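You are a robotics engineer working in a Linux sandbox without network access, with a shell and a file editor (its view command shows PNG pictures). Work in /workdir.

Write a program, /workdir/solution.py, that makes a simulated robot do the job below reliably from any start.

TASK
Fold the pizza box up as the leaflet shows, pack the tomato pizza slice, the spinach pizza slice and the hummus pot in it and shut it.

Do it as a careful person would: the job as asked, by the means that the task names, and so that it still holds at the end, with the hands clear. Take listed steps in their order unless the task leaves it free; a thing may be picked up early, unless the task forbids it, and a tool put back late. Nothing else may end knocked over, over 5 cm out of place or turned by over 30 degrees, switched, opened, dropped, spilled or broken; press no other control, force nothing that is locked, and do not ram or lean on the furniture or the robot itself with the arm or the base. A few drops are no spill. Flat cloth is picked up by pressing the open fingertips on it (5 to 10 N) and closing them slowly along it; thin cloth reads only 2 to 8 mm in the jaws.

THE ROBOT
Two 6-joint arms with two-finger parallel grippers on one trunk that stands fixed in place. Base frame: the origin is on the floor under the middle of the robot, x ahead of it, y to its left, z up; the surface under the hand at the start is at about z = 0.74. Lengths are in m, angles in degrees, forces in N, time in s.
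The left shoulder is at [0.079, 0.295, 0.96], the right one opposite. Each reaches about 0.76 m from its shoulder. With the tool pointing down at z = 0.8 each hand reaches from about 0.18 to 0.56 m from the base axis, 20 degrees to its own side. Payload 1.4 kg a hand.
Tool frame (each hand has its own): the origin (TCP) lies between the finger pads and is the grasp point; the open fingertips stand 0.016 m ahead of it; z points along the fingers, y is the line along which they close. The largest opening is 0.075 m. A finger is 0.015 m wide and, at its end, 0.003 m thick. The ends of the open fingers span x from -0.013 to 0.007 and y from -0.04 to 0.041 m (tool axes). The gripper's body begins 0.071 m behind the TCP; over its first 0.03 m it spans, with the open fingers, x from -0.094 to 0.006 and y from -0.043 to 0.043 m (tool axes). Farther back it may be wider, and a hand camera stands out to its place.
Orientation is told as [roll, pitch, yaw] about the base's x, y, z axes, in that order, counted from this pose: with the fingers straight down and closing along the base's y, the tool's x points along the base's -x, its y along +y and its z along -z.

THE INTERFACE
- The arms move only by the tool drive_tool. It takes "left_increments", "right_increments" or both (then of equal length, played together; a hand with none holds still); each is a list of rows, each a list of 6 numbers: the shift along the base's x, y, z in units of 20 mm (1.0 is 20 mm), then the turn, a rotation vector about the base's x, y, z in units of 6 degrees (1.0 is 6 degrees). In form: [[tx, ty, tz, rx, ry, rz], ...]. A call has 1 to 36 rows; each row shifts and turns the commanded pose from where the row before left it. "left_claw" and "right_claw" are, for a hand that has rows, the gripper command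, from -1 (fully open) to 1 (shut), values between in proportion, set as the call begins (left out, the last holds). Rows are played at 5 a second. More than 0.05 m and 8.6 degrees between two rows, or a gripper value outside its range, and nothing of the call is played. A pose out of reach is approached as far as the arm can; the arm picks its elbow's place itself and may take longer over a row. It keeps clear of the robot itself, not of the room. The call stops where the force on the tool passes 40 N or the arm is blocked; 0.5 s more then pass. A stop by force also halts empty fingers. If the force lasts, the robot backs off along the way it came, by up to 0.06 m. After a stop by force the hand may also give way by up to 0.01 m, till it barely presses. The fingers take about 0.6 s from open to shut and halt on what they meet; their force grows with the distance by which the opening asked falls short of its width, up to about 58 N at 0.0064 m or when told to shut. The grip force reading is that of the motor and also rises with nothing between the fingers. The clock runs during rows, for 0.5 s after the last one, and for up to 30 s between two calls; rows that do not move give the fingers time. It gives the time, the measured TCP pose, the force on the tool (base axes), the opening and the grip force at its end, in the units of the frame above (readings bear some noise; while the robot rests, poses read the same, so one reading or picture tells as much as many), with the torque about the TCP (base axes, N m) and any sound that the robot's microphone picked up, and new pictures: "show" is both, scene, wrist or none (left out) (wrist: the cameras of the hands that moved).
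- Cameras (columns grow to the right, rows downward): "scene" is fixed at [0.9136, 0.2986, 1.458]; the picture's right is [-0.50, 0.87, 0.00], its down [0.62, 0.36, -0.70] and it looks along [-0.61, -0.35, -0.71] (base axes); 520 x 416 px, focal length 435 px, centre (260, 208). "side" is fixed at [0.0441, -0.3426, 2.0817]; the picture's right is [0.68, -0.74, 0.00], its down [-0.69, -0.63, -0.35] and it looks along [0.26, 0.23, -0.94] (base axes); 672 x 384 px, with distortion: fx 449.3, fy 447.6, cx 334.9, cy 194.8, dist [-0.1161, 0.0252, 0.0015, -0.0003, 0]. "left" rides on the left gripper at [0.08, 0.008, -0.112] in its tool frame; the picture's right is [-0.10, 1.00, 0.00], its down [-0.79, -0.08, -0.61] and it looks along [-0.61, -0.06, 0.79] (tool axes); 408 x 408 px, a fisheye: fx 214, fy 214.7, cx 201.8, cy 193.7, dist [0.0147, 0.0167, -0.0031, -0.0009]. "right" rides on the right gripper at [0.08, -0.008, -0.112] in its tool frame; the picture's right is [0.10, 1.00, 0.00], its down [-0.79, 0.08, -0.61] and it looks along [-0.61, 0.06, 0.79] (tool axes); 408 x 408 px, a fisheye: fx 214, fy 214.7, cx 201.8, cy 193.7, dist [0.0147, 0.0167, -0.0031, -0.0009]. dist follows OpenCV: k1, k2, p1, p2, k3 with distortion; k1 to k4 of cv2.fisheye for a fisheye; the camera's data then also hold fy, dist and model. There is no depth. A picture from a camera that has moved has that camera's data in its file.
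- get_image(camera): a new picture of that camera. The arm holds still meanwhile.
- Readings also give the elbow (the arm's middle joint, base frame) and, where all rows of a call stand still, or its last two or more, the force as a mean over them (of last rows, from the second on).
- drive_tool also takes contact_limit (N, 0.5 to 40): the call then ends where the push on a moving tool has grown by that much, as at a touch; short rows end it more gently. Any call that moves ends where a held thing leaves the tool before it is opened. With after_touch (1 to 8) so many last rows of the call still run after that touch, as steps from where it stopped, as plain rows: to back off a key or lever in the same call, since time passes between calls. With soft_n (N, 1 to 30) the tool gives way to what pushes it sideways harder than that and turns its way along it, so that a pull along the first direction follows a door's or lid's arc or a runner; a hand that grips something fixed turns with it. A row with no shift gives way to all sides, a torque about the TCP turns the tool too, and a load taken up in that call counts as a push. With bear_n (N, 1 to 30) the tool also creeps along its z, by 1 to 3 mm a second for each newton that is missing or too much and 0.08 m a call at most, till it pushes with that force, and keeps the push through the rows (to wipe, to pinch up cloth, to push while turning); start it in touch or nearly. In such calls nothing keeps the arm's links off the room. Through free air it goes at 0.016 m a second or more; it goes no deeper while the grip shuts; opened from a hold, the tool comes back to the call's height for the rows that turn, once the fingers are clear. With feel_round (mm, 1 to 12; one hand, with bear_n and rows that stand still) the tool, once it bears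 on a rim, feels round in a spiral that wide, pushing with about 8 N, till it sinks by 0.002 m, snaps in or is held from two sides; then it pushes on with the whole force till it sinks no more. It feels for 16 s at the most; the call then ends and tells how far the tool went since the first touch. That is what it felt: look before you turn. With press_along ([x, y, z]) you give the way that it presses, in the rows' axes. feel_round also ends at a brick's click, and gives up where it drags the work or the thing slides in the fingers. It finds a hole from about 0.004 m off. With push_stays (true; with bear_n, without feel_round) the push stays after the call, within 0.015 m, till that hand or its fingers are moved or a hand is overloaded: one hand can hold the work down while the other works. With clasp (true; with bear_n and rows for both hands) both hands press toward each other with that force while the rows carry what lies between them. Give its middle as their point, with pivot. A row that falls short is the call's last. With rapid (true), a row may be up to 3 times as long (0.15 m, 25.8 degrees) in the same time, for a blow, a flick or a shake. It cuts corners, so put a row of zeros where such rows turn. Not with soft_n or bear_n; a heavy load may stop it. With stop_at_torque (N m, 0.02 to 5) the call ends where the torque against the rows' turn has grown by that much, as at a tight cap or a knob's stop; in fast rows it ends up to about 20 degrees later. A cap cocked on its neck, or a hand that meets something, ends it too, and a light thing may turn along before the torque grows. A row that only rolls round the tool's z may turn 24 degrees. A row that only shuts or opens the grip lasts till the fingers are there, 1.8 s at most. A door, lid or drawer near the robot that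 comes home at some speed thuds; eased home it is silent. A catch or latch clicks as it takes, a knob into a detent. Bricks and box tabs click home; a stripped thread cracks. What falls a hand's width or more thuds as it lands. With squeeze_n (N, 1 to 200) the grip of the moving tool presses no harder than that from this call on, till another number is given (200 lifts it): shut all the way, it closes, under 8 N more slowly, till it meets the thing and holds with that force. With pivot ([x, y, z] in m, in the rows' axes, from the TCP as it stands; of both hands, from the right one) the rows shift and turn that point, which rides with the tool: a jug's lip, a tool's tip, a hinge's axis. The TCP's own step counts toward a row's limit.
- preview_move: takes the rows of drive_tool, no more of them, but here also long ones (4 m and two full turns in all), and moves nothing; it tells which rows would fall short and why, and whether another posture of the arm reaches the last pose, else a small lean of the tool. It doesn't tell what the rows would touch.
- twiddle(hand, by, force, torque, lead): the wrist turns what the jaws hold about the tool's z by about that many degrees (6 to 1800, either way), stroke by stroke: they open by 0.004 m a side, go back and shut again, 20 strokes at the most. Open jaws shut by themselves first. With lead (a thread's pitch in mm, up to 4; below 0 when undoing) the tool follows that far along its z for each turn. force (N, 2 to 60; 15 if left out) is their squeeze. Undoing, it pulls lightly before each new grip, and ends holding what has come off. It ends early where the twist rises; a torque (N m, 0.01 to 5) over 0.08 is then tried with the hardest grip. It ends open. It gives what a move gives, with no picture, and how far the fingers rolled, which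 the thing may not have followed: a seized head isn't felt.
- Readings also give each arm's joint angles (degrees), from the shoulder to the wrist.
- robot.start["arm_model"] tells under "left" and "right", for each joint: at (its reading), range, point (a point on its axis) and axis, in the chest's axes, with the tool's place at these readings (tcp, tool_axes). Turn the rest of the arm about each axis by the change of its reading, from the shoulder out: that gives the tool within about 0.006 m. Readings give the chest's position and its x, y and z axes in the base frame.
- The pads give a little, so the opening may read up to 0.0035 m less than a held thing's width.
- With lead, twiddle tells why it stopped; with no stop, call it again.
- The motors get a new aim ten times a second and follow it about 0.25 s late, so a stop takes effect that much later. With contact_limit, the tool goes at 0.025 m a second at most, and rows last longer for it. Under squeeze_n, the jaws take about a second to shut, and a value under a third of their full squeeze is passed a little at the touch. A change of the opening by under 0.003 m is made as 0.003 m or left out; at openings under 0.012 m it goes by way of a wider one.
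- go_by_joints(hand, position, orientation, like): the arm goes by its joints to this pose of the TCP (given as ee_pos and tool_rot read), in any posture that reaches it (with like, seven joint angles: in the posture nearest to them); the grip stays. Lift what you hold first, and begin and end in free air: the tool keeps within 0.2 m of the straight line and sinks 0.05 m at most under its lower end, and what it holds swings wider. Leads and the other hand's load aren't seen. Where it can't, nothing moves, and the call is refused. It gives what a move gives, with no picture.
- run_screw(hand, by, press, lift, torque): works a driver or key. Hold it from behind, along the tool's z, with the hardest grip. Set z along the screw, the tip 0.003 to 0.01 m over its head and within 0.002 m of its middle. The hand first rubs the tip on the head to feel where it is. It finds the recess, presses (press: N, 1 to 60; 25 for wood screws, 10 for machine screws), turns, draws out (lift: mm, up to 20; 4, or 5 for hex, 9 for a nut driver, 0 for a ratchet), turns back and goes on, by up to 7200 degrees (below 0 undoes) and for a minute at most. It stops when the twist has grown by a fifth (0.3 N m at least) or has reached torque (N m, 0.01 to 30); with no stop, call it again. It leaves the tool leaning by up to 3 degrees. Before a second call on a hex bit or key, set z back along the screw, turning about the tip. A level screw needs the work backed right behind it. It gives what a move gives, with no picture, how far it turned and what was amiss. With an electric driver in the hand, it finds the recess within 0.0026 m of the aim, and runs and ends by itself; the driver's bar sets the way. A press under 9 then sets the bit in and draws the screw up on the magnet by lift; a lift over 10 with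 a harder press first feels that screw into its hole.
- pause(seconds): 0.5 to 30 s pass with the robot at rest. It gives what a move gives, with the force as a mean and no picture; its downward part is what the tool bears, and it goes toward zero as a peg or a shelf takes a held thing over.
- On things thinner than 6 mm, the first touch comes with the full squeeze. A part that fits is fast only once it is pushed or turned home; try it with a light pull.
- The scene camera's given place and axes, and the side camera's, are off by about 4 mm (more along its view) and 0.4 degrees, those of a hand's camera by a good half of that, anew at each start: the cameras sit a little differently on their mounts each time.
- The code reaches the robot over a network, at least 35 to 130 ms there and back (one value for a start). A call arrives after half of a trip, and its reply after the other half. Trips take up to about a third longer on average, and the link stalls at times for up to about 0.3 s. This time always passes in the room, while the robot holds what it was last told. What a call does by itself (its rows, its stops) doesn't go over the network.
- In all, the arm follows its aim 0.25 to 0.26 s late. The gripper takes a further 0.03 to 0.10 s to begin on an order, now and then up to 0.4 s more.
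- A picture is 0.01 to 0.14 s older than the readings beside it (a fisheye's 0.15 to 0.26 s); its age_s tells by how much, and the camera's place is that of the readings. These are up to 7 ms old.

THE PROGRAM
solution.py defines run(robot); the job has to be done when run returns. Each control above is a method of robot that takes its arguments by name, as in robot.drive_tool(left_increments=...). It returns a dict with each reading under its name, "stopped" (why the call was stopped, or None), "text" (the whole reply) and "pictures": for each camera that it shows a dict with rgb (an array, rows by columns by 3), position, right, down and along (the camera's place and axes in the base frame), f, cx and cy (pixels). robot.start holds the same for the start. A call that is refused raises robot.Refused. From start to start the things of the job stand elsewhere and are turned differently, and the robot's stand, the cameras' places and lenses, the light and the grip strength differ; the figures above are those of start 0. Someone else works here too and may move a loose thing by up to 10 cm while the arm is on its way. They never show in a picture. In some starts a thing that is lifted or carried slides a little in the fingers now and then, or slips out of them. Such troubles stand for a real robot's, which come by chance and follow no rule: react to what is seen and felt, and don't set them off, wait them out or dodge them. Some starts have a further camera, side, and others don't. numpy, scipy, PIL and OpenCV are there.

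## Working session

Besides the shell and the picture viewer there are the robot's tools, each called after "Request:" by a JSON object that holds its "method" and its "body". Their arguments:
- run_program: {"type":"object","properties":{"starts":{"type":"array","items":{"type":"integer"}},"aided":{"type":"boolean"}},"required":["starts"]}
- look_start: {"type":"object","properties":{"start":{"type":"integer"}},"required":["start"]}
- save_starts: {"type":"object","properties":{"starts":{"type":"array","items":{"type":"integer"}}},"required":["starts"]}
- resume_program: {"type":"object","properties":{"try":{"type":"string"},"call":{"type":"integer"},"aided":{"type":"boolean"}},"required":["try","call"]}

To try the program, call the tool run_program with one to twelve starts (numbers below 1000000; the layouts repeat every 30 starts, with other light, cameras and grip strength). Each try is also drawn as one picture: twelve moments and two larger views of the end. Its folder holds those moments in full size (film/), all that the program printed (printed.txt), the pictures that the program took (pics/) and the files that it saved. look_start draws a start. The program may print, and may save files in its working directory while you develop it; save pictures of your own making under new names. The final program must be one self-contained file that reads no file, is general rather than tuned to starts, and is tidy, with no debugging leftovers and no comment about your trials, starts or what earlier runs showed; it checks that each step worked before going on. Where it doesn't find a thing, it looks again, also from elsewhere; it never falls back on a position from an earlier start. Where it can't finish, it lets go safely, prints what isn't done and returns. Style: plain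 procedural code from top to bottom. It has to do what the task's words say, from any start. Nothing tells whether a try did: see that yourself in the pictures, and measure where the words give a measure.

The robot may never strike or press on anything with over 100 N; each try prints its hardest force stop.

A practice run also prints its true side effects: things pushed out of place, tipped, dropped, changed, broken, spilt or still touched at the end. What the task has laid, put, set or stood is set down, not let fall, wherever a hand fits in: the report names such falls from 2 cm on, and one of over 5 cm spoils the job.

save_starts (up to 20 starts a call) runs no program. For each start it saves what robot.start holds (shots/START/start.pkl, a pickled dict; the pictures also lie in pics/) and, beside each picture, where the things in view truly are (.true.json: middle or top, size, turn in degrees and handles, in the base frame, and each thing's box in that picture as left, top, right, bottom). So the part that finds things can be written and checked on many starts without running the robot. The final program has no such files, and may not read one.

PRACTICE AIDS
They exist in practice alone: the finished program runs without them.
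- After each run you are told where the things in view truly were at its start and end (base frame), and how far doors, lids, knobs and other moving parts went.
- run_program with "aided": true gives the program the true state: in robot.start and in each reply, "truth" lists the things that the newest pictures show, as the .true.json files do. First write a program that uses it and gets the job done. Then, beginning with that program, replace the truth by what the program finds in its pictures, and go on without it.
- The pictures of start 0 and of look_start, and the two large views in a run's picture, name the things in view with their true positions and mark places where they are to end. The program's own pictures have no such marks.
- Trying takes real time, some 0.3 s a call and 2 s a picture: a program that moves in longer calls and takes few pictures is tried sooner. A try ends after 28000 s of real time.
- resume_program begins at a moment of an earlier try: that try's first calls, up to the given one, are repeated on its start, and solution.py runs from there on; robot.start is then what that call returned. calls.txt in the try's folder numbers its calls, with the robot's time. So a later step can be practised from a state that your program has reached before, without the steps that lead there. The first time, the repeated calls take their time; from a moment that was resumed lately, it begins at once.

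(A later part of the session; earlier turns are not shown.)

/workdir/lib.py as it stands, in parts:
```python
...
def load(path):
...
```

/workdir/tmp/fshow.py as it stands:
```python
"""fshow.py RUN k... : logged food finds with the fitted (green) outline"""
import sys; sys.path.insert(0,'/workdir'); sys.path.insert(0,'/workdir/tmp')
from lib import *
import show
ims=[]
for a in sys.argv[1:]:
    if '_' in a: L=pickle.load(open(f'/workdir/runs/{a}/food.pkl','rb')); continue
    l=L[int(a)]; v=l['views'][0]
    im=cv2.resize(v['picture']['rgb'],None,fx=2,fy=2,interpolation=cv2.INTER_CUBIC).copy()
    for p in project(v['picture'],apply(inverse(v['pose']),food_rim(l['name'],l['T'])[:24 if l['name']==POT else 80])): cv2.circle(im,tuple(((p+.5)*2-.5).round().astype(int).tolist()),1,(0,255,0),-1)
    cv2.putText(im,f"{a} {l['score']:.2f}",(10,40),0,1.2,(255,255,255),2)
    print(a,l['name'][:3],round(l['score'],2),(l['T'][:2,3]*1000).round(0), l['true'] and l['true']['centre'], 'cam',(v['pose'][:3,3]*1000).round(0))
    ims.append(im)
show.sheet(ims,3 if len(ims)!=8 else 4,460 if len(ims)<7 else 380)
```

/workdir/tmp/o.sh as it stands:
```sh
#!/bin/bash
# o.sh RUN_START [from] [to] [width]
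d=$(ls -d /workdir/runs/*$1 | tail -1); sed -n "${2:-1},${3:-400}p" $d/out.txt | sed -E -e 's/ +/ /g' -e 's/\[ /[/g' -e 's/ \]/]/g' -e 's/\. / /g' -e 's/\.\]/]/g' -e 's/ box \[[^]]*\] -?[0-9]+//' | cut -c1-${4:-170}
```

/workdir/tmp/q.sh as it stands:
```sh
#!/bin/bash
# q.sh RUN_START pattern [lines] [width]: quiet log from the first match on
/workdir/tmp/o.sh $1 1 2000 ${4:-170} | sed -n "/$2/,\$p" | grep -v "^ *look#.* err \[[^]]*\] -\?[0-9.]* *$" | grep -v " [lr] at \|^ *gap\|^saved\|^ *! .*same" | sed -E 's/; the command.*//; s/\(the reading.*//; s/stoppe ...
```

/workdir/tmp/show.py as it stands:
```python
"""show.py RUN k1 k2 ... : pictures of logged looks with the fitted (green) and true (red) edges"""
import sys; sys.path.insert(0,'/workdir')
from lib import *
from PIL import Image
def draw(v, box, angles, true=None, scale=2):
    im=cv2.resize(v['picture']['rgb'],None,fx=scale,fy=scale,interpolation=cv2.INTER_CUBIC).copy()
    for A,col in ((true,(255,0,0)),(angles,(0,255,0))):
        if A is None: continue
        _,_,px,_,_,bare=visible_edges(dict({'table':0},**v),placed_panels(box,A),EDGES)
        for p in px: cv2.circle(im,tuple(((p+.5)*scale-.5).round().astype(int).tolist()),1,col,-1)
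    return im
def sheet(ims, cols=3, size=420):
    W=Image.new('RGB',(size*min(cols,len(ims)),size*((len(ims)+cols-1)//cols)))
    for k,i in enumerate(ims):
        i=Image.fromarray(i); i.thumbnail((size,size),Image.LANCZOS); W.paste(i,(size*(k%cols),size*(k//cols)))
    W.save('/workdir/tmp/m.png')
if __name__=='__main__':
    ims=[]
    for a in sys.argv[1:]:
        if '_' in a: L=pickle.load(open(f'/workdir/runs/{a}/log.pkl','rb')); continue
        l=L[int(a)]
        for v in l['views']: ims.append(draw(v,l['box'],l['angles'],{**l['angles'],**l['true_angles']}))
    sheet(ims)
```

```bash
cd /workdir; cat > tmp/tucks.py <<'EOF'
import sys, glob, pickle, re
sys.path.insert(0, '/workdir')
from lib import *
P = builtins.print
for d in sorted(sum((glob.glob('/workdir/runs/' + p) for p in sys.argv[1:]), [])):
    try: log = pickle.load(open(d + '/log.pkl', 'rb'))
    except Exception: continue
    lines = open(d + '/out.txt').read().split('\n')
    for i, l in enumerate(lines):
        if l.strip().startswith('lever'):
            k = int(re.search(r'look#(\d+)', lines[i - 1])[1]); L, K = log[k], log[k - 1]
            lev = float(l.split()[1])
            end = next((log[int(re.search(r'look#(\d+)', x)[1])]['true_angles'] for x in lines[i:] if 'look#' in x), None)
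            f = lambda A: '%.0f %.0f %.0f' % (A['back'], A['lid'], A['flap'])
            ease = next((re.search(r'\[(.*?)\]', x)[1] for x in lines[i:] if 'ease' in x), '')
            P(d.split('/')[-1].ljust(12), 'before', f(K['angles']), '/', f(K['true_angles']), '| bent', f(L['angles']), '/', f(L['true_angles']), f'lever {lev:.0f} ease [{ease}] end', end and f(end))
            break
EOF
python3 tmp/tucks.py '117_start*' '114_start*'; tmp/q.sh 117_start13 "> pack_next" 150 160 | grep -v "tip \[\|rise \|touch rating" | cut -c1-150 | head -90
```

```text
114_start0   before 92 66 46 / 90 68 44 | bent 88 76 68 / 86 78 98 lever 22 ease [ 1.1 66.6 54. ] end 87 85 92
114_start1   before 91 65 46 / 90 66 45 | bent 88 71 102 / 85 74 101 lever 29 ease [-0.  69.5 53.2] end 87 86 91
114_start16  before 91 58 48 / 90 59 47 | bent 87 64 105 / 84 68 104 lever 30 ease [ 1.  68.  54.8] end 88 95 85
114_start18  before 90 65 45 / 90 65 44 | bent 87 69 103 / 85 72 103 lever 28 ease [ 0.  69.9 52.5] end 87 85 92
114_start19  before 91 64 45 / 90 65 44 | bent 87 69 99 / 85 72 99 lever 28 ease [-0.1 67.8 51.4] end 88 95 85
114_start2   before 89 58 49 / 18 2 70 | bent 89 62 119 / 18 2 70 lever 22 ease [ 0.8 56.4 62.8] end 18 2 70
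114_start20  before 92 65 43 / 90 66 42 | bent 87 72 102 / 85 74 102 lever 27 ease [-0.6 69.3 52.7] end 88 95 85
114_start23  before 92 67 43 / 90 68 43 | bent 87 76 66 / 86 78 92 lever 22 ease [-1.4 70.3 51.9] end 88 95 85
114_start6   before 91 63 45 / 90 65 44 | bent 86 71 101 / 85 72 101 lever 26 ease [-0.4 71.  52.9] end 88 95 85
114_start7   before 91 65 37 / 90 66 37 | bent 88 73 99 / 86 76 99 lever 22 ease [ 1.  67.6 52.8] end 87 92 88
117_start10  before 92 65 48 / 90 66 46 | bent 87 72 110 / 85 74 110 lever 24 ease [-1.3 69.2 51.4] end 87 93 87
117_start12  before 91 60 46 / 90 61 44 | bent 87 62 108 / 90 58 112 lever 38 ease [-1.6 69.1 51.2] end 52 50 52
117_start13  before 89 61 45 / 90 41 44 | bent 87 68 122 / 90 41 44 lever 24 ease [418.  -6.] end 44 20 44
117_start14  before 91 62 47 / 90 63 44 | bent 87 68 105 / 85 71 104 lever 28 ease [-0.8 68.6 52.1] end 88 95 85
117_start15  before 91 62 46 / 90 64 44 | bent 88 71 98 / 85 71 102 lever 22 ease [-2.  69.1 51. ] end 88 95 85
117_start17  before 91 61 46 / 90 63 43 | bent 88 66 101 / 85 70 100 lever 27 ease [ 1.3 70.5 54.1] end 88 95 85
117_start21  before 91 66 44 / 90 67 42 | bent 86 73 104 / 85 74 104 lever 28 ease [ 0.5 70.4 52.8] end 88 94 85
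117_start4   before 91 62 45 / 90 63 44 | bent 87 68 107 / 85 71 105 lever 30 ease [-0.3 68.3 53.8] end 88 95 85
117_start8   before 91 63 46 / 90 64 44 | bent 87 69 104 / 85 72 104 lever 30 ease [ 0.  67.7 53.8] end 88 95 85
117_start9   before 91 62 48 / 90 64 46 | bent 87 68 106 / 85 71 106 lever 30 ease [ 0.3 69.2 53.8] end 88 95 85
> pack_next 
 station pack 0.400 -0.038 22 cost 45, here 416
 station pack 0.410 0.000 6 cost 3, here 416
 grip -4.4 [542.1 26.5] 36 35
 > draw_in tomato pizza slice
 touch -2.6 after 2
 grip 7.3 [542.7 60.7] 36 35
 > pick tomato pizza slice 35
 touch 7.8 after 1
 food#8 tomato 0.32 MISSED err [-11 -7] 13
 > lay_aside tomato pizza slice 35
 aside [393 130] 0 19.6
 touch -0.3 after 1
 station pack 0.410 0.000 6 cost 3, here 416
 > carry_box 
 > fetch tomato pizza slice
 grip 2.6 [389.8 129.2] -1 7
 > pick tomato pizza slice 7
 touch 4.4 after 1
 > put tomato pizza slice 7
 look#75 left 0.87err [4 4] 0.3 {back: 38} 
 in hand [0.5 -2.2] 0.67 was -2.2 to [-21 -38]
 touch -0.4 after 1
 t [-23.7 -38.8] 90
> pack_next 
 > fetch hummus pot
 grip -111.0 [657.2 14] 90 23
 > draw_in hummus pot
 touch -1.9 after 2
 grip -111.0 [661.3 18.2] 90 23
 > draw_in hummus pot
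 touch -1.7 after 2
 food#18 hummus 0.50 MISSED err [-3 12]
 food#19 hummus 1.65 err [-1 3]
 grip -1.4 [637.8 21.7] 0 31
 > draw_in hummus pot
 food#20 hummus 0.62 err [19 16]
 touch 15.5 after 1
 grip -0.1 [643.8 31] 0 31
 > draw_in hummus pot
 touch 15.4 after 1
 grip -0.1 [641 30] 0 31
 > draw_in hummus pot
 touch 11.5 after 1
 food#26 hummus 0.29 MISSED err [-14 14]
 food#27 hummus 0.62 err [-208 -33]
 grip 1.4 [433 -108.3] -75 23
 > pick hummus pot 23
 food#28 hummus 0.23 MISSED err [-165 -91]
 food#29 hummus 0.66 err [-283 -62]
 grip 5.5 [358.5 -136.8] -75 23
 > pick hummus pot 23
 food#30 hummus 0.24 MISSED err [-191 40]
 food#31 hummus 0.63 err [-282 -60]
 grip 5.2 [359.5 -135.2] -75 23
 > pick hummus pot 23
 food#32 hummus 0.22 MISSED err [-190 41]
 food#33 hummus 0.64 err [-282 -61]
 grip 6.0 [358.7 -136] -75 23
 > draw_in hummus pot
 food#34 hummus 0.41 MISSED err [-224 -30]
 food#35 hummus 0.66 err [-284 -59]
 grip 5.3 [357.2 -133.8] -120 23
 > pick hummus pot 23
 food#36 hummus 0.27 MISSED err [-372 -134]
 food#37 hummus 0.64 err [-285 -63]
 grip 5.2 [356.5 -138.2] -75 27
 > pick hummus pot 27
 food#38 hummus 0.22 MISSED err [-189 34]
 food#39 hummus 0.65 err [-284 -61]
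 grip 5.7 [357.5 -136] -75 23
 > pick hummus pot 23
 food#40 hummus 0.23 MISSED err [-190 40]
 food#41 hummus 0.63 err [-283 -59]
 food#42 hummus 0.65 err [-282 -63]
 t [-23.5 -39.1] 89
> pack_next 
 station pack 0.410 -0.012 2 cost 4, here 67
 > carry_box 
 > fetch hummus pot
 grip 5.4 [359.2 -138.2] -60 23
 > pick hummus pot 23
 food#44 hummus 0.15 MISSED err [-216 55]
 food#45 hummus 0.77 err [-290 -65]
 grip 2.9 [350.7 -139.5] -120 23
 > pick hummus pot 23
 food#46 hummus 0.20 MISSED err [-354 -117]
 food#47 hummus 0.73 err [-290 -69]
 grip 3.8 [351 -144] -75 23
 > pick hummus pot 23
```

```bash
cd /workdir; tmp/q.sh 117_start13 "food#47" 150 160 | grep -v "tip \[\|rise \|touch rating" | cut -c1-150 | grep -v "grip\|> pick" | head -70; python3 tmp/fshow.py 117_start13 18 20 21 25 26 27 29
```

```text
 food#47 hummus 0.73 err [-290 -69]
 food#48 hummus 0.22 MISSED err [-192 32]
 food#49 hummus 0.80 err [-290 -65]
 > draw_in hummus pot
 food#50 hummus 0.12 MISSED err [-194 24]
 food#51 hummus 0.78 err [-290 -66]
 food#52 hummus 0.20 MISSED err [-361 -123]
 food#53 hummus 0.70 err [-290 -66]
 food#54 hummus 0.22 MISSED err [-366 -133]
 food#55 hummus 0.71 err [-290 -64]
 food#56 hummus 0.23 MISSED err [-349 -75]
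 food#57 hummus 0.75 err [-290 -66]
 > draw_in hummus pot
 food#58 hummus 0.14 MISSED err [-327 -44]
 food#59 hummus 0.73 err [-289 -66]
 food#60 hummus 0.19 MISSED err [-217 54]
 food#61 hummus 0.77 err [-294 -71]
 food#62 hummus 0.26 MISSED err [-363 -125]
 food#63 hummus 0.72 err [-290 -69]
 food#64 hummus 0.20 MISSED err [-193 32]
 food#65 hummus 0.69 err [-294 -72]
 > draw_in hummus pot
 food#66 hummus 0.16 MISSED err [-351 -59]
 food#67 hummus 0.77 err [-289 -65]
 food#68 hummus 0.77 err [-292 -70]
 look#80 left 0.75err [2 2] 0.4 {back: 26, nw: 80, lid: -2, fbe: 82} OFF {back: 34/26, nw: 88/80}
 t [-23.1 -39.2] 89
> pack_next 
 station pack 0.410 0.012 2 cost 5, here 151
 > carry_box 
 look#81 right 0.88err [2 1] 0.3 OFF {nw: 88/80}
 look#82 right,scene,side 0.90err [3 1] -0.0 OFF {nw: 88/80}
 station pack 0.410 0.025 2 cost 6, here 225
 > carry_box 
 look#83 right 0.88err [2 1] 0.0 OFF {nw: 88/80}
 look#84 right,scene,side 0.91err [2 0] 0.5 OFF {nw: 87/80}
 > fetch spinach pizza slice
 > draw_in spinach pizza slice
 food#70 spinac 0.49 MISSED err [6 13] 6
 food#71 spinac 1.55 err [3 1] 0
 > draw_in spinach pizza slice
 touch -2.6 after 2
 > draw_in spinach pizza slice
 touch -3.3 after 2
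 > draw_in spinach pizza slice
 touch 1.9 after 1
 > draw_in spinach pizza slice
 touch -3.8 after 2
 > draw_in spinach pizza slice
 touch -8.9 after 2
 touch -0.1 after 1
 > put spinach pizza slice 28
 STOPPED (left hand): the held thing left the tool
 look#85 left 0.61err [41 -5] -5.4 OFF {nw: 87/80, fw: 97/92}
 in hand [-36.6 35.4] 0.0 was -2.1 to [-26 29]
 food#88 spinac 1.55 err [2 1] -2
 look#86 left 0.87 the box has been moved
 ! Halted the box has been moved
> clear_hands 
> pack_next 
 station pack 0.390 0.062 -18 cost 161, here 644
 station pack 0.410 0.000 6 cost 3, here 644
 food#89 hummus 0.18 MISSED err [-207 -220]
 food#90 hummus 0.62 err [-56 -5]
 food#91 hummus 0.26 MISSED err [-62 1]
 food#92 hummus 0.32 MISSED err [-136 -5]
 food#93 hummus 0.64 err [-56 -6]
 look#89 left 0.84err [3 2] -0.1 OFF {fw: 96/92}
 food#94 hummus 0.27 MISSED err [-57 -38]
 food#95 hummus 0.32 MISSED err [-137 -3]
18 hum 0.5 [636.  31.] [0.639, 0.019, 0.763] cam [522. 145. 850.]
20 hum 0.62 [658.  35.] [0.639, 0.019, 0.763] cam [528.  43. 922.]
21 hum 0.96 [642.  32.] [0.639, 0.019, 0.763] cam [528.  43. 905.]
25 hum 1.0 [640.  27.] [0.636, 0.014, 0.763] cam [529.  49. 919.]
26 hum 0.29 [627. -61.] [0.641, -0.075, 0.763] cam [501.  51. 915.]
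27 hum 0.62 [ 433. -108.] [0.641, -0.075, 0.763] cam [ 188.  156. 1078.]
29 hum 0.66 [ 358. -137.] [0.641, -0.075, 0.763] cam [ 185.  158. 1082.]
```

View /workdir/tmp/m.png

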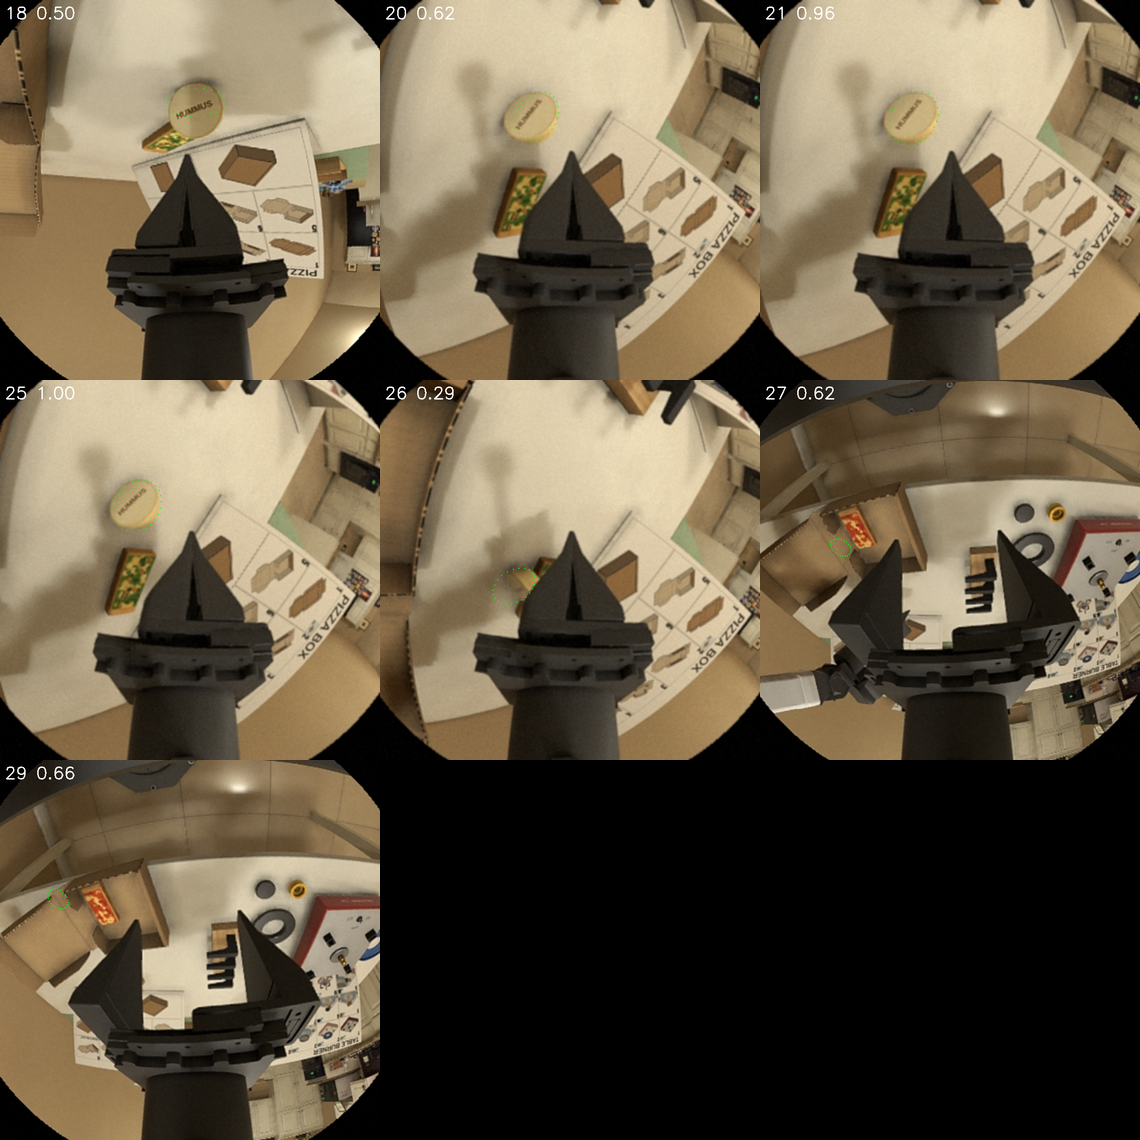

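```bash
cd /workdir; sed -n '/^def find_blank/,$p' src/d_see.py | sed -n '14,200p'; sed -n '/^def ramp/,$p' src/b_track.py
```

```text
            reply = dict(world["reply"], **world["robot"].get_image(camera=hand))
            calibrate_mount(hand, reply)
            views.append(registered(view_of(hand, reply["pictures"][hand], 3.0), box))
        box = fit_state(views, box, 0.02)[0]
        print("shares", np.array([share_found([view], box, world["angles"]) for view in views]).round(2).tolist(), world["near edge"], (box[:2, 3] * 1000).round(0), heading(box))
        if min(share_found([view], box, world["angles"]) for view in views[-2:]) > enough:
            world["box"] = level(box)
            for view in views:
                adopt(view)
            return views
    raise NotDone("the box's blank was not found")


def table_end(views, axis, places, across):
    """Where along x or y, among these places, the pale table begins."""
    points = np.full((len(places), len(across), 3), TABLE)
    points[..., axis], points[..., 1 - axis] = places[:, None], across
    step, score = np.eye(3)[axis] * 0.008, 0
    for view in views:
        pale = 1 - ramp(view["brown"], 0.15, 0.3)
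        score = score + (seen_at(view, pale * view["free"], points + step) * seen_at(view, 1 - pale, points - step)).mean(1)
    score = np.convolve(score, [1, 2, 3, 2, 1], "same") / 9
    return places[score.argmax()] if score.max() > 0.25 else places[0]


def find_near_edge(views):
    world["near edge"] = table_end(views, 0, np.arange(0.08, 0.45, 0.002), np.arange(-0.45, 0.3, 0.01))
    for view in views:
        view["table"] = world["near edge"]


def box_points(box):
    """Points along the edges of the box as it is folded now, if it stood at this place."""
    panels = placed_panels(box, world["angles"])[EDGE_PANEL[::2]]
    return np.einsum("nij,nj->ni", panels[:, :3, :3], EDGE_POINT[::2]) + panels[:, :3, 3]


def food_rim(name, T, margin=0.0):
    """Points round the top and the bottom of a piece."""
    size = FOOD_SIZE[name]
    corners = np.sign(RING[3::6]) * (size / 2 + margin)
    rim = RING * (size[0] / 2 + margin) if name == POT else np.linspace(corners, np.roll(corners, 1, 0), 20).reshape(-1, 3)
    return apply(T, np.vstack([rim, rim - [0, 0, size[2]]]))


def carve(view):
    """Strike out of the map of other things all cells round which a view shows only the table, the box or the food."""
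    shapes = [apply(T, np.c_[outline, np.zeros(len(outline))])
              for T, (_, _, _, outline) in zip(placed_panels(world["box"], world["angles"]), PANELS.values())]
    known = np.zeros(view["brown"].shape, np.uint8)
    for shape in shapes + [food_rim(name, T, 0.008) for name, T in world["food"].items()]:
        rim = np.linspace(shape, np.roll(shape, 1, 0), 6).reshape(-1, 3)
        pixels = project(view["picture"], apply(inverse(view["pose"]), rim))
        cv2.fillConvexPoly(known, cv2.convexHull(pixels.round().astype(np.int32)), 1)
    clear = view["free"] * np.maximum(cv2.dilate(known, np.ones((5, 5), np.uint8)), view["brown"] < 0.27)
    room = cv2.distanceTransform(clear.astype(np.uint8), cv2.DIST_L2, 3) / view["picture"]["f"]
    world["taken"] &= seen_at(view, room, CELLS) * np.linalg.norm(CELLS - view["pose"][:3, 3], axis=-1) < 0.005


def other_things():
    """Points on what stands on the table beside the box and the food."""
    taken = world["taken"]
    standing = cv2.morphologyEx(taken[..., :2].all(2).astype(np.uint8), cv2.MORPH_OPEN, np.ones((3, 3), np.uint8))
    cells = CELLS[taken & (cv2.distanceTransform(1 - standing, cv2.DIST_L2, 3) < 2.5)[..., None]]
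    return np.vstack([cells, cells + [0, 0, 0.01], [0, 0, 0]])


def obstacles(without=None):
    """A search tree of points on the things on the table: all but the box, or all but one piece of food."""
    points = [other_things()]
    points += [food_rim(name, T, margin) for name, T in world["food"].items() if name != without for margin in (0, -0.012)]
    if without:
        points += [box_points(world["box"])] + [food_rim(name, world["box"] @ T) for name, T in world["packed"].items()]
    return cKDTree(np.vstack(points))


def in_box(T):
    return (np.abs(apply(inverse(world["box"]), T[:3, 3])[:2]) < (0.091, 0.081)).all()


def find_food(name, views, near=pose([0.5, 0.12, TABLE]), reach=0.34):
    """Search the table, or the neighbourhood of a place, for a piece of food. Gives whether it showed clearly."""
    T = level(near) @ pose([0, 0, FOOD_SIZE[name][2] + CARD * (reach < 0.2 and in_box(near))])
    T, score = search_food(views, name, T, reach, 180 if reach > 0.05 else 15)
    if score > 0.55:
        world["food"][name] = T
    return score > 0.55


def survey():
    """Find the blank, the food, the table's ends and what else stands on it."""
    world.update(angles=dict.fromkeys(HINGES, 0.0), play=dict.fromkeys(HINGES, 0.2), doubts={}, food={}, packed={}, attempts=[], box=np.eye(4))
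    world["near edge"] = 0.0
    for hand in HANDS:
        calibrate_mount(hand, world["robot"].start)
    views = find_blank()
    for x, y, tilt, yaw in LOOKOUTS[:3]:
        find_near_edge(views)
        move("left", over_table(x, y, 0.98, tilt, yaw), step=0.035)
        try:
            views += look("left")[:1]
        except Halted:
            views.append(take_view("left"))
    for name in FOOD_SIZE:
        find_food(name, [view for view in views if view["camera"] != "right"])
    world["wall"] = table_end(views, 1, np.arange(-0.8, -0.3, 0.002), world["near edge"] + np.arange(0.02, 0.35, 0.01))
    world["far limit"] = box_points(world["box"])[:, 0].max() + 0.03
    world["taken"] = CELLS[..., 0] > world["near edge"] + 0.015
    for view in views:
        if view["camera"] in HANDS:
            carve(view)
    return views
def ramp(value, low, high):
    return np.clip((value - low) / (high - low), 0, 1)


def slice_scorer(view, name, gap):
    """Rates places by how well a rectangle of topping, of this slice's colour, and the bread under it end where they should."""
    red, yellow = view["shade"][..., 0] - view["shade"][..., 1], view["shade"][..., 1] - view["shade"][..., 2]
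    sauce = ramp(red, 0.42, 0.58) * ramp(red - yellow, -0.15, 0.05) if name == TOMATO else ramp(-red, -0.04, 0.08) * ramp(yellow, 0.2, 0.35)
    topping = np.maximum(sauce, ramp(-red, -0.24, -0.14) * ramp(yellow, 0.3, 0.42))
    rim = [(s * 21.5, y, 0, s, 0, 0) for s in (-1, 1) for y in np.linspace(-44, 32, 10)]
    rim = np.array(rim + [(x, y, 0, 0, s, 0) for s, y in ((-1, -50), (1, 39)) for x in np.linspace(-15, 15, 5)])
    within, beyond = (rim[:, :3] / 1000 + s * gap * rim[:, 3:] for s in (-1, 1))
    middle = np.array([(x, y, 0) for x in (-12, 0, 12) for y in np.linspace(-42, 32, 9)]) / 1000
    ends = [np.array([(x / 1000, s * y, z) for x in (-14, 0, 14) for s in (-1, 1)])
            for y, z in ((0.052 - gap, 0), (0.052 + gap, 0), (0.052 + gap, -0.016))]
    cheese = ramp(-red, -0.42, -0.28) * ramp(yellow, 0.3, 0.42)

    def score(places, R):
        def at(image, points):
            return seen_at(view, image, places + points @ R.T)
        border = (at(topping, within) * (1 - at(topping, beyond))).mean(1)
        colours = ramp(at(sauce, middle).mean(1), 0.03, 0.25) * ramp(at(cheese, middle).mean(1), -0.05, 0.08)
        on, *off = (at(view["brown"], points) for points in ends)
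        return (0.72 * border + 0.28 * ramp(on - np.minimum(*off), 0.08, 0.28).mean(1)) * colours
    return score


def glare_scorer(view, name, gap):
    """Rates places where glare hides the pot's lid, by the tan wall that shows between it and the pale table."""
    red, yellow = view["shade"][..., 0] - view["shade"][..., 1], view["shade"][..., 1] - view["shade"][..., 2]
    burnt = ramp(cv2.GaussianBlur(view["picture"]["rgb"][..., 1].astype(np.float32), (0, 0), 1.0), 236, 248)
    tan = ramp(yellow, 0.1, 0.22) * ramp(-yellow, -0.95, -0.8) * ramp(-red, -0.33, -0.25) * (1 - burnt)
    pale = ramp(-view["brown"], -0.36, -0.24) * ramp(view["shade"][..., 1], -0.7, -0.4)

    def score(places, R):
        way = (view["pose"][:3, 3] - places) * [1, 1, 0]
        way /= np.linalg.norm(way, axis=2, keepdims=True)
        front = np.concatenate([way @ turn([0, 0, angle]) for angle in range(-54, 55, 18)], 1)
        lid = seen_at(view, burnt, places + np.vstack([RING * (0.026 - gap), RING[::2] * 0.016])).mean(1)
        wall = seen_at(view, tan, places + front * 0.024 - [0, 0, 0.004 + gap]).mean(1)
        table = seen_at(view, pale, places + RING * (0.036 + gap) - [0, 0, 0.021]).mean(1)
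        return 0.85 * ramp(lid, 0.5, 1) * wall * ramp(table, 0.6, 0.95)
    return score


def pot_scorer(view, name, gap):
    """Rates places by how well an even cream disc, brighter or yellower than what is round it, with a word on it, shows there."""
    bright = view["shade"][..., :2].mean(2)
    red, yellow = view["shade"][..., 0] - view["shade"][..., 1], view["shade"][..., 1] - view["shade"][..., 2]
    cream = ramp(bright, -1.0, -0.7) * ramp(-red, -0.2, -0.14) * ramp(-yellow, -0.42, -0.33)
    cream *= np.maximum(ramp(yellow, 0.03, 0.11), 0.2 + 0.8 * ramp(bright, -0.05, 0.05))
    within, beyond, word = RING * (0.026 - gap), RING * (0.026 + gap), np.vstack([RING[::3] * 0.004, RING[::2] * 0.009])

    def score(places, R):
        def at(image, points):
            return seen_at(view, image, places + points @ R.T)
        lid = at(bright, within)
        step = lid - at(bright, beyond)
        rim = ramp(np.maximum(0, step) + 2 * np.maximum(0, at(yellow, within) - at(yellow, beyond)), 0.01, 0.18) * ramp(step, -0.26, -0.12)
        even = ramp(-np.median(np.abs(lid - at(bright, RING * 0.015)), 1), -0.11, -0.06)
        middle = at(bright, word).mean(1)
        darker = ramp(np.percentile(lid, 75, axis=1) - middle, -0.02, 0.04) * ramp(middle - np.median(lid, 1), -0.55, -0.35)
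        return ((rim * at(cream, within)).mean(1) * even * (0.3 + 0.7 * darker)) ** 1.6
    return score


def near_pot_scorer(view, name, gap):
    """Rates places near by how well the colour changes across the rims of the pot's lid and foot, in light or shade."""
    red, yellow = view["shade"][..., 0] - view["shade"][..., 1], view["shade"][..., 1] - view["shade"][..., 2]
    bright = view["shade"][..., :2].mean(2)
    colour, glare = np.dstack([yellow, 0.25 * bright]), ramp(bright, -0.1, 0.1)
    cream = np.maximum(glare, ramp(yellow, 0.0, 0.06)) * ramp(-yellow, -0.5, -0.4) * ramp(-red, -0.24, -0.18)

    def score(places, R):
        def at(image, points):
            return seen_at(view, image, places + points @ R.T)
        front = RING[RING @ R.T @ unit((view["pose"][:3, 3] - places.mean((0, 1))) * [1, 1, 0]) > 0.6]
        within, beyond = (np.vstack([RING * (0.026 + d), front * (0.02 + d) - [0, 0, 0.021]]) for d in (-gap, gap))
        rim = ramp(np.linalg.norm(at(colour, within) - at(colour, beyond), axis=2), 0.02, 0.12)
        even = ramp(-np.median(np.abs(at(yellow, within[:len(RING)]) - at(yellow, RING * 0.013)), 1), -0.09, -0.045)
        return (rim.mean(1) * even * at(cream, RING * 0.018).mean(1)) ** 1.7
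    return score


def fit_lid(view, T):
    """The place of the pot's lid, close by: its size in the picture tells the distance better than the table does."""
    shade = np.log(cv2.GaussianBlur(view["picture"]["rgb"].astype(np.float32), (0, 0), 0.7) + 10)
    colour = np.dstack([shade[..., 1] - shade[..., 2], 0.25 * shade[..., :2].mean(2)])
    rim, back = np.array([[cosd(a), sind(a), 0] for a in range(0, 360, 6)]) * 0.0255, inverse(view["pose"])
    prior, moved = np.eye(3) / 0.005 ** 2, np.zeros(3)
    for reach in (4, 3, 2, 2):
        point = apply(T, rim) + moved
        pixel, ahead = project(view["picture"], apply(back, np.stack([point, point + np.cross(T[:3, 2], rim @ T[:3, :3].T) / 50])))
        normal = (ahead - pixel)[:, ::-1] * [-1, 1] / np.linalg.norm(ahead - pixel, axis=1)[:, None]
        steps = np.arange(-reach - 1, reach + 1.01, 0.25)
        line = pixel[:, None] + steps[None, :, None] * normal[:, None]
        change = np.linalg.norm(sample(colour, line[:, 8:]) - sample(colour, line[:, :-8]), axis=2)
        error, J, step = steps[4:-4][change.argmax(1)], pixel_slopes(view["picture"], back, point, normal)[1], np.zeros(3)
        for _ in range(4):
            weight = 0.3 * (change.max(1) > 0.02) * sample(view["free"], line).min(1) / (0.25 + (error - J @ step) ** 2)
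            step = np.linalg.solve(J.T @ (J * weight[:, None]) + prior, J.T @ (weight * error) - prior @ moved)
        moved += step
    return pose(moved * [1, 1, 0]) @ T


def rise_of(view, name, T):
    """By how many mm a piece close by is higher than thought, judged by its size in the picture."""
    eye, rises = view["pose"][:3, 3], np.arange(-21, 28, 3)
    score, spins = (near_pot_scorer(view, name, 0.002), [0]) if name == POT else (slice_scorer(view, name, 0.002), [-2, 0, 2])
    scores = np.array([best_places(score, pose((eye - T[:3, 3]) * rise / 1000 / (eye[2] - T[2, 3])) @ T, 0.006, 0.001, spins)[0][0] for rise in rises])
    return np.average(rises, weights=np.exp(scores / 0.03)) if scores.max() > 0.6 else 0.0


def search_food(views, name, T, reach, spin):
    """The best place for a piece of food within a reach and a turn of this one, and how well it shows there (0 to 1 a view)."""
    distance = np.linalg.norm(views[0]["pose"][:3, 3] - T[:3, 3])

    def scorer(gap):
        rater = slice_scorer if name != POT else near_pot_scorer if reach < 0.05 and distance < 0.25 else pot_scorer
        scores = [[rate(view, name, gap) for rate in [rater] + [glare_scorer] * (name == POT)] for view in views]
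        return lambda places, R: sum(np.max([score(places, R) for score in either], 0) for either in scores)

    def spins(most, step):
        return [0] if name == POT else np.arange(-most, most + 0.1, step)

    fine = scorer(0.004)
    rough = best_places(scorer(0.007), T, reach, 0.008, spins(spin, 15), 4)
    score, T = max((best_places(fine, T, 0.008, 0.002, spins(9, 3))[0] for _, T in rough), key=lambda p: p[0])
    T = best_places(scorer(0.002), T, 0.003, 0.00075, spins(3, 1))[0][1]
    return fit_lid(views[0], T) if name == POT and reach < 0.05 and distance < 0.15 else T, score
```

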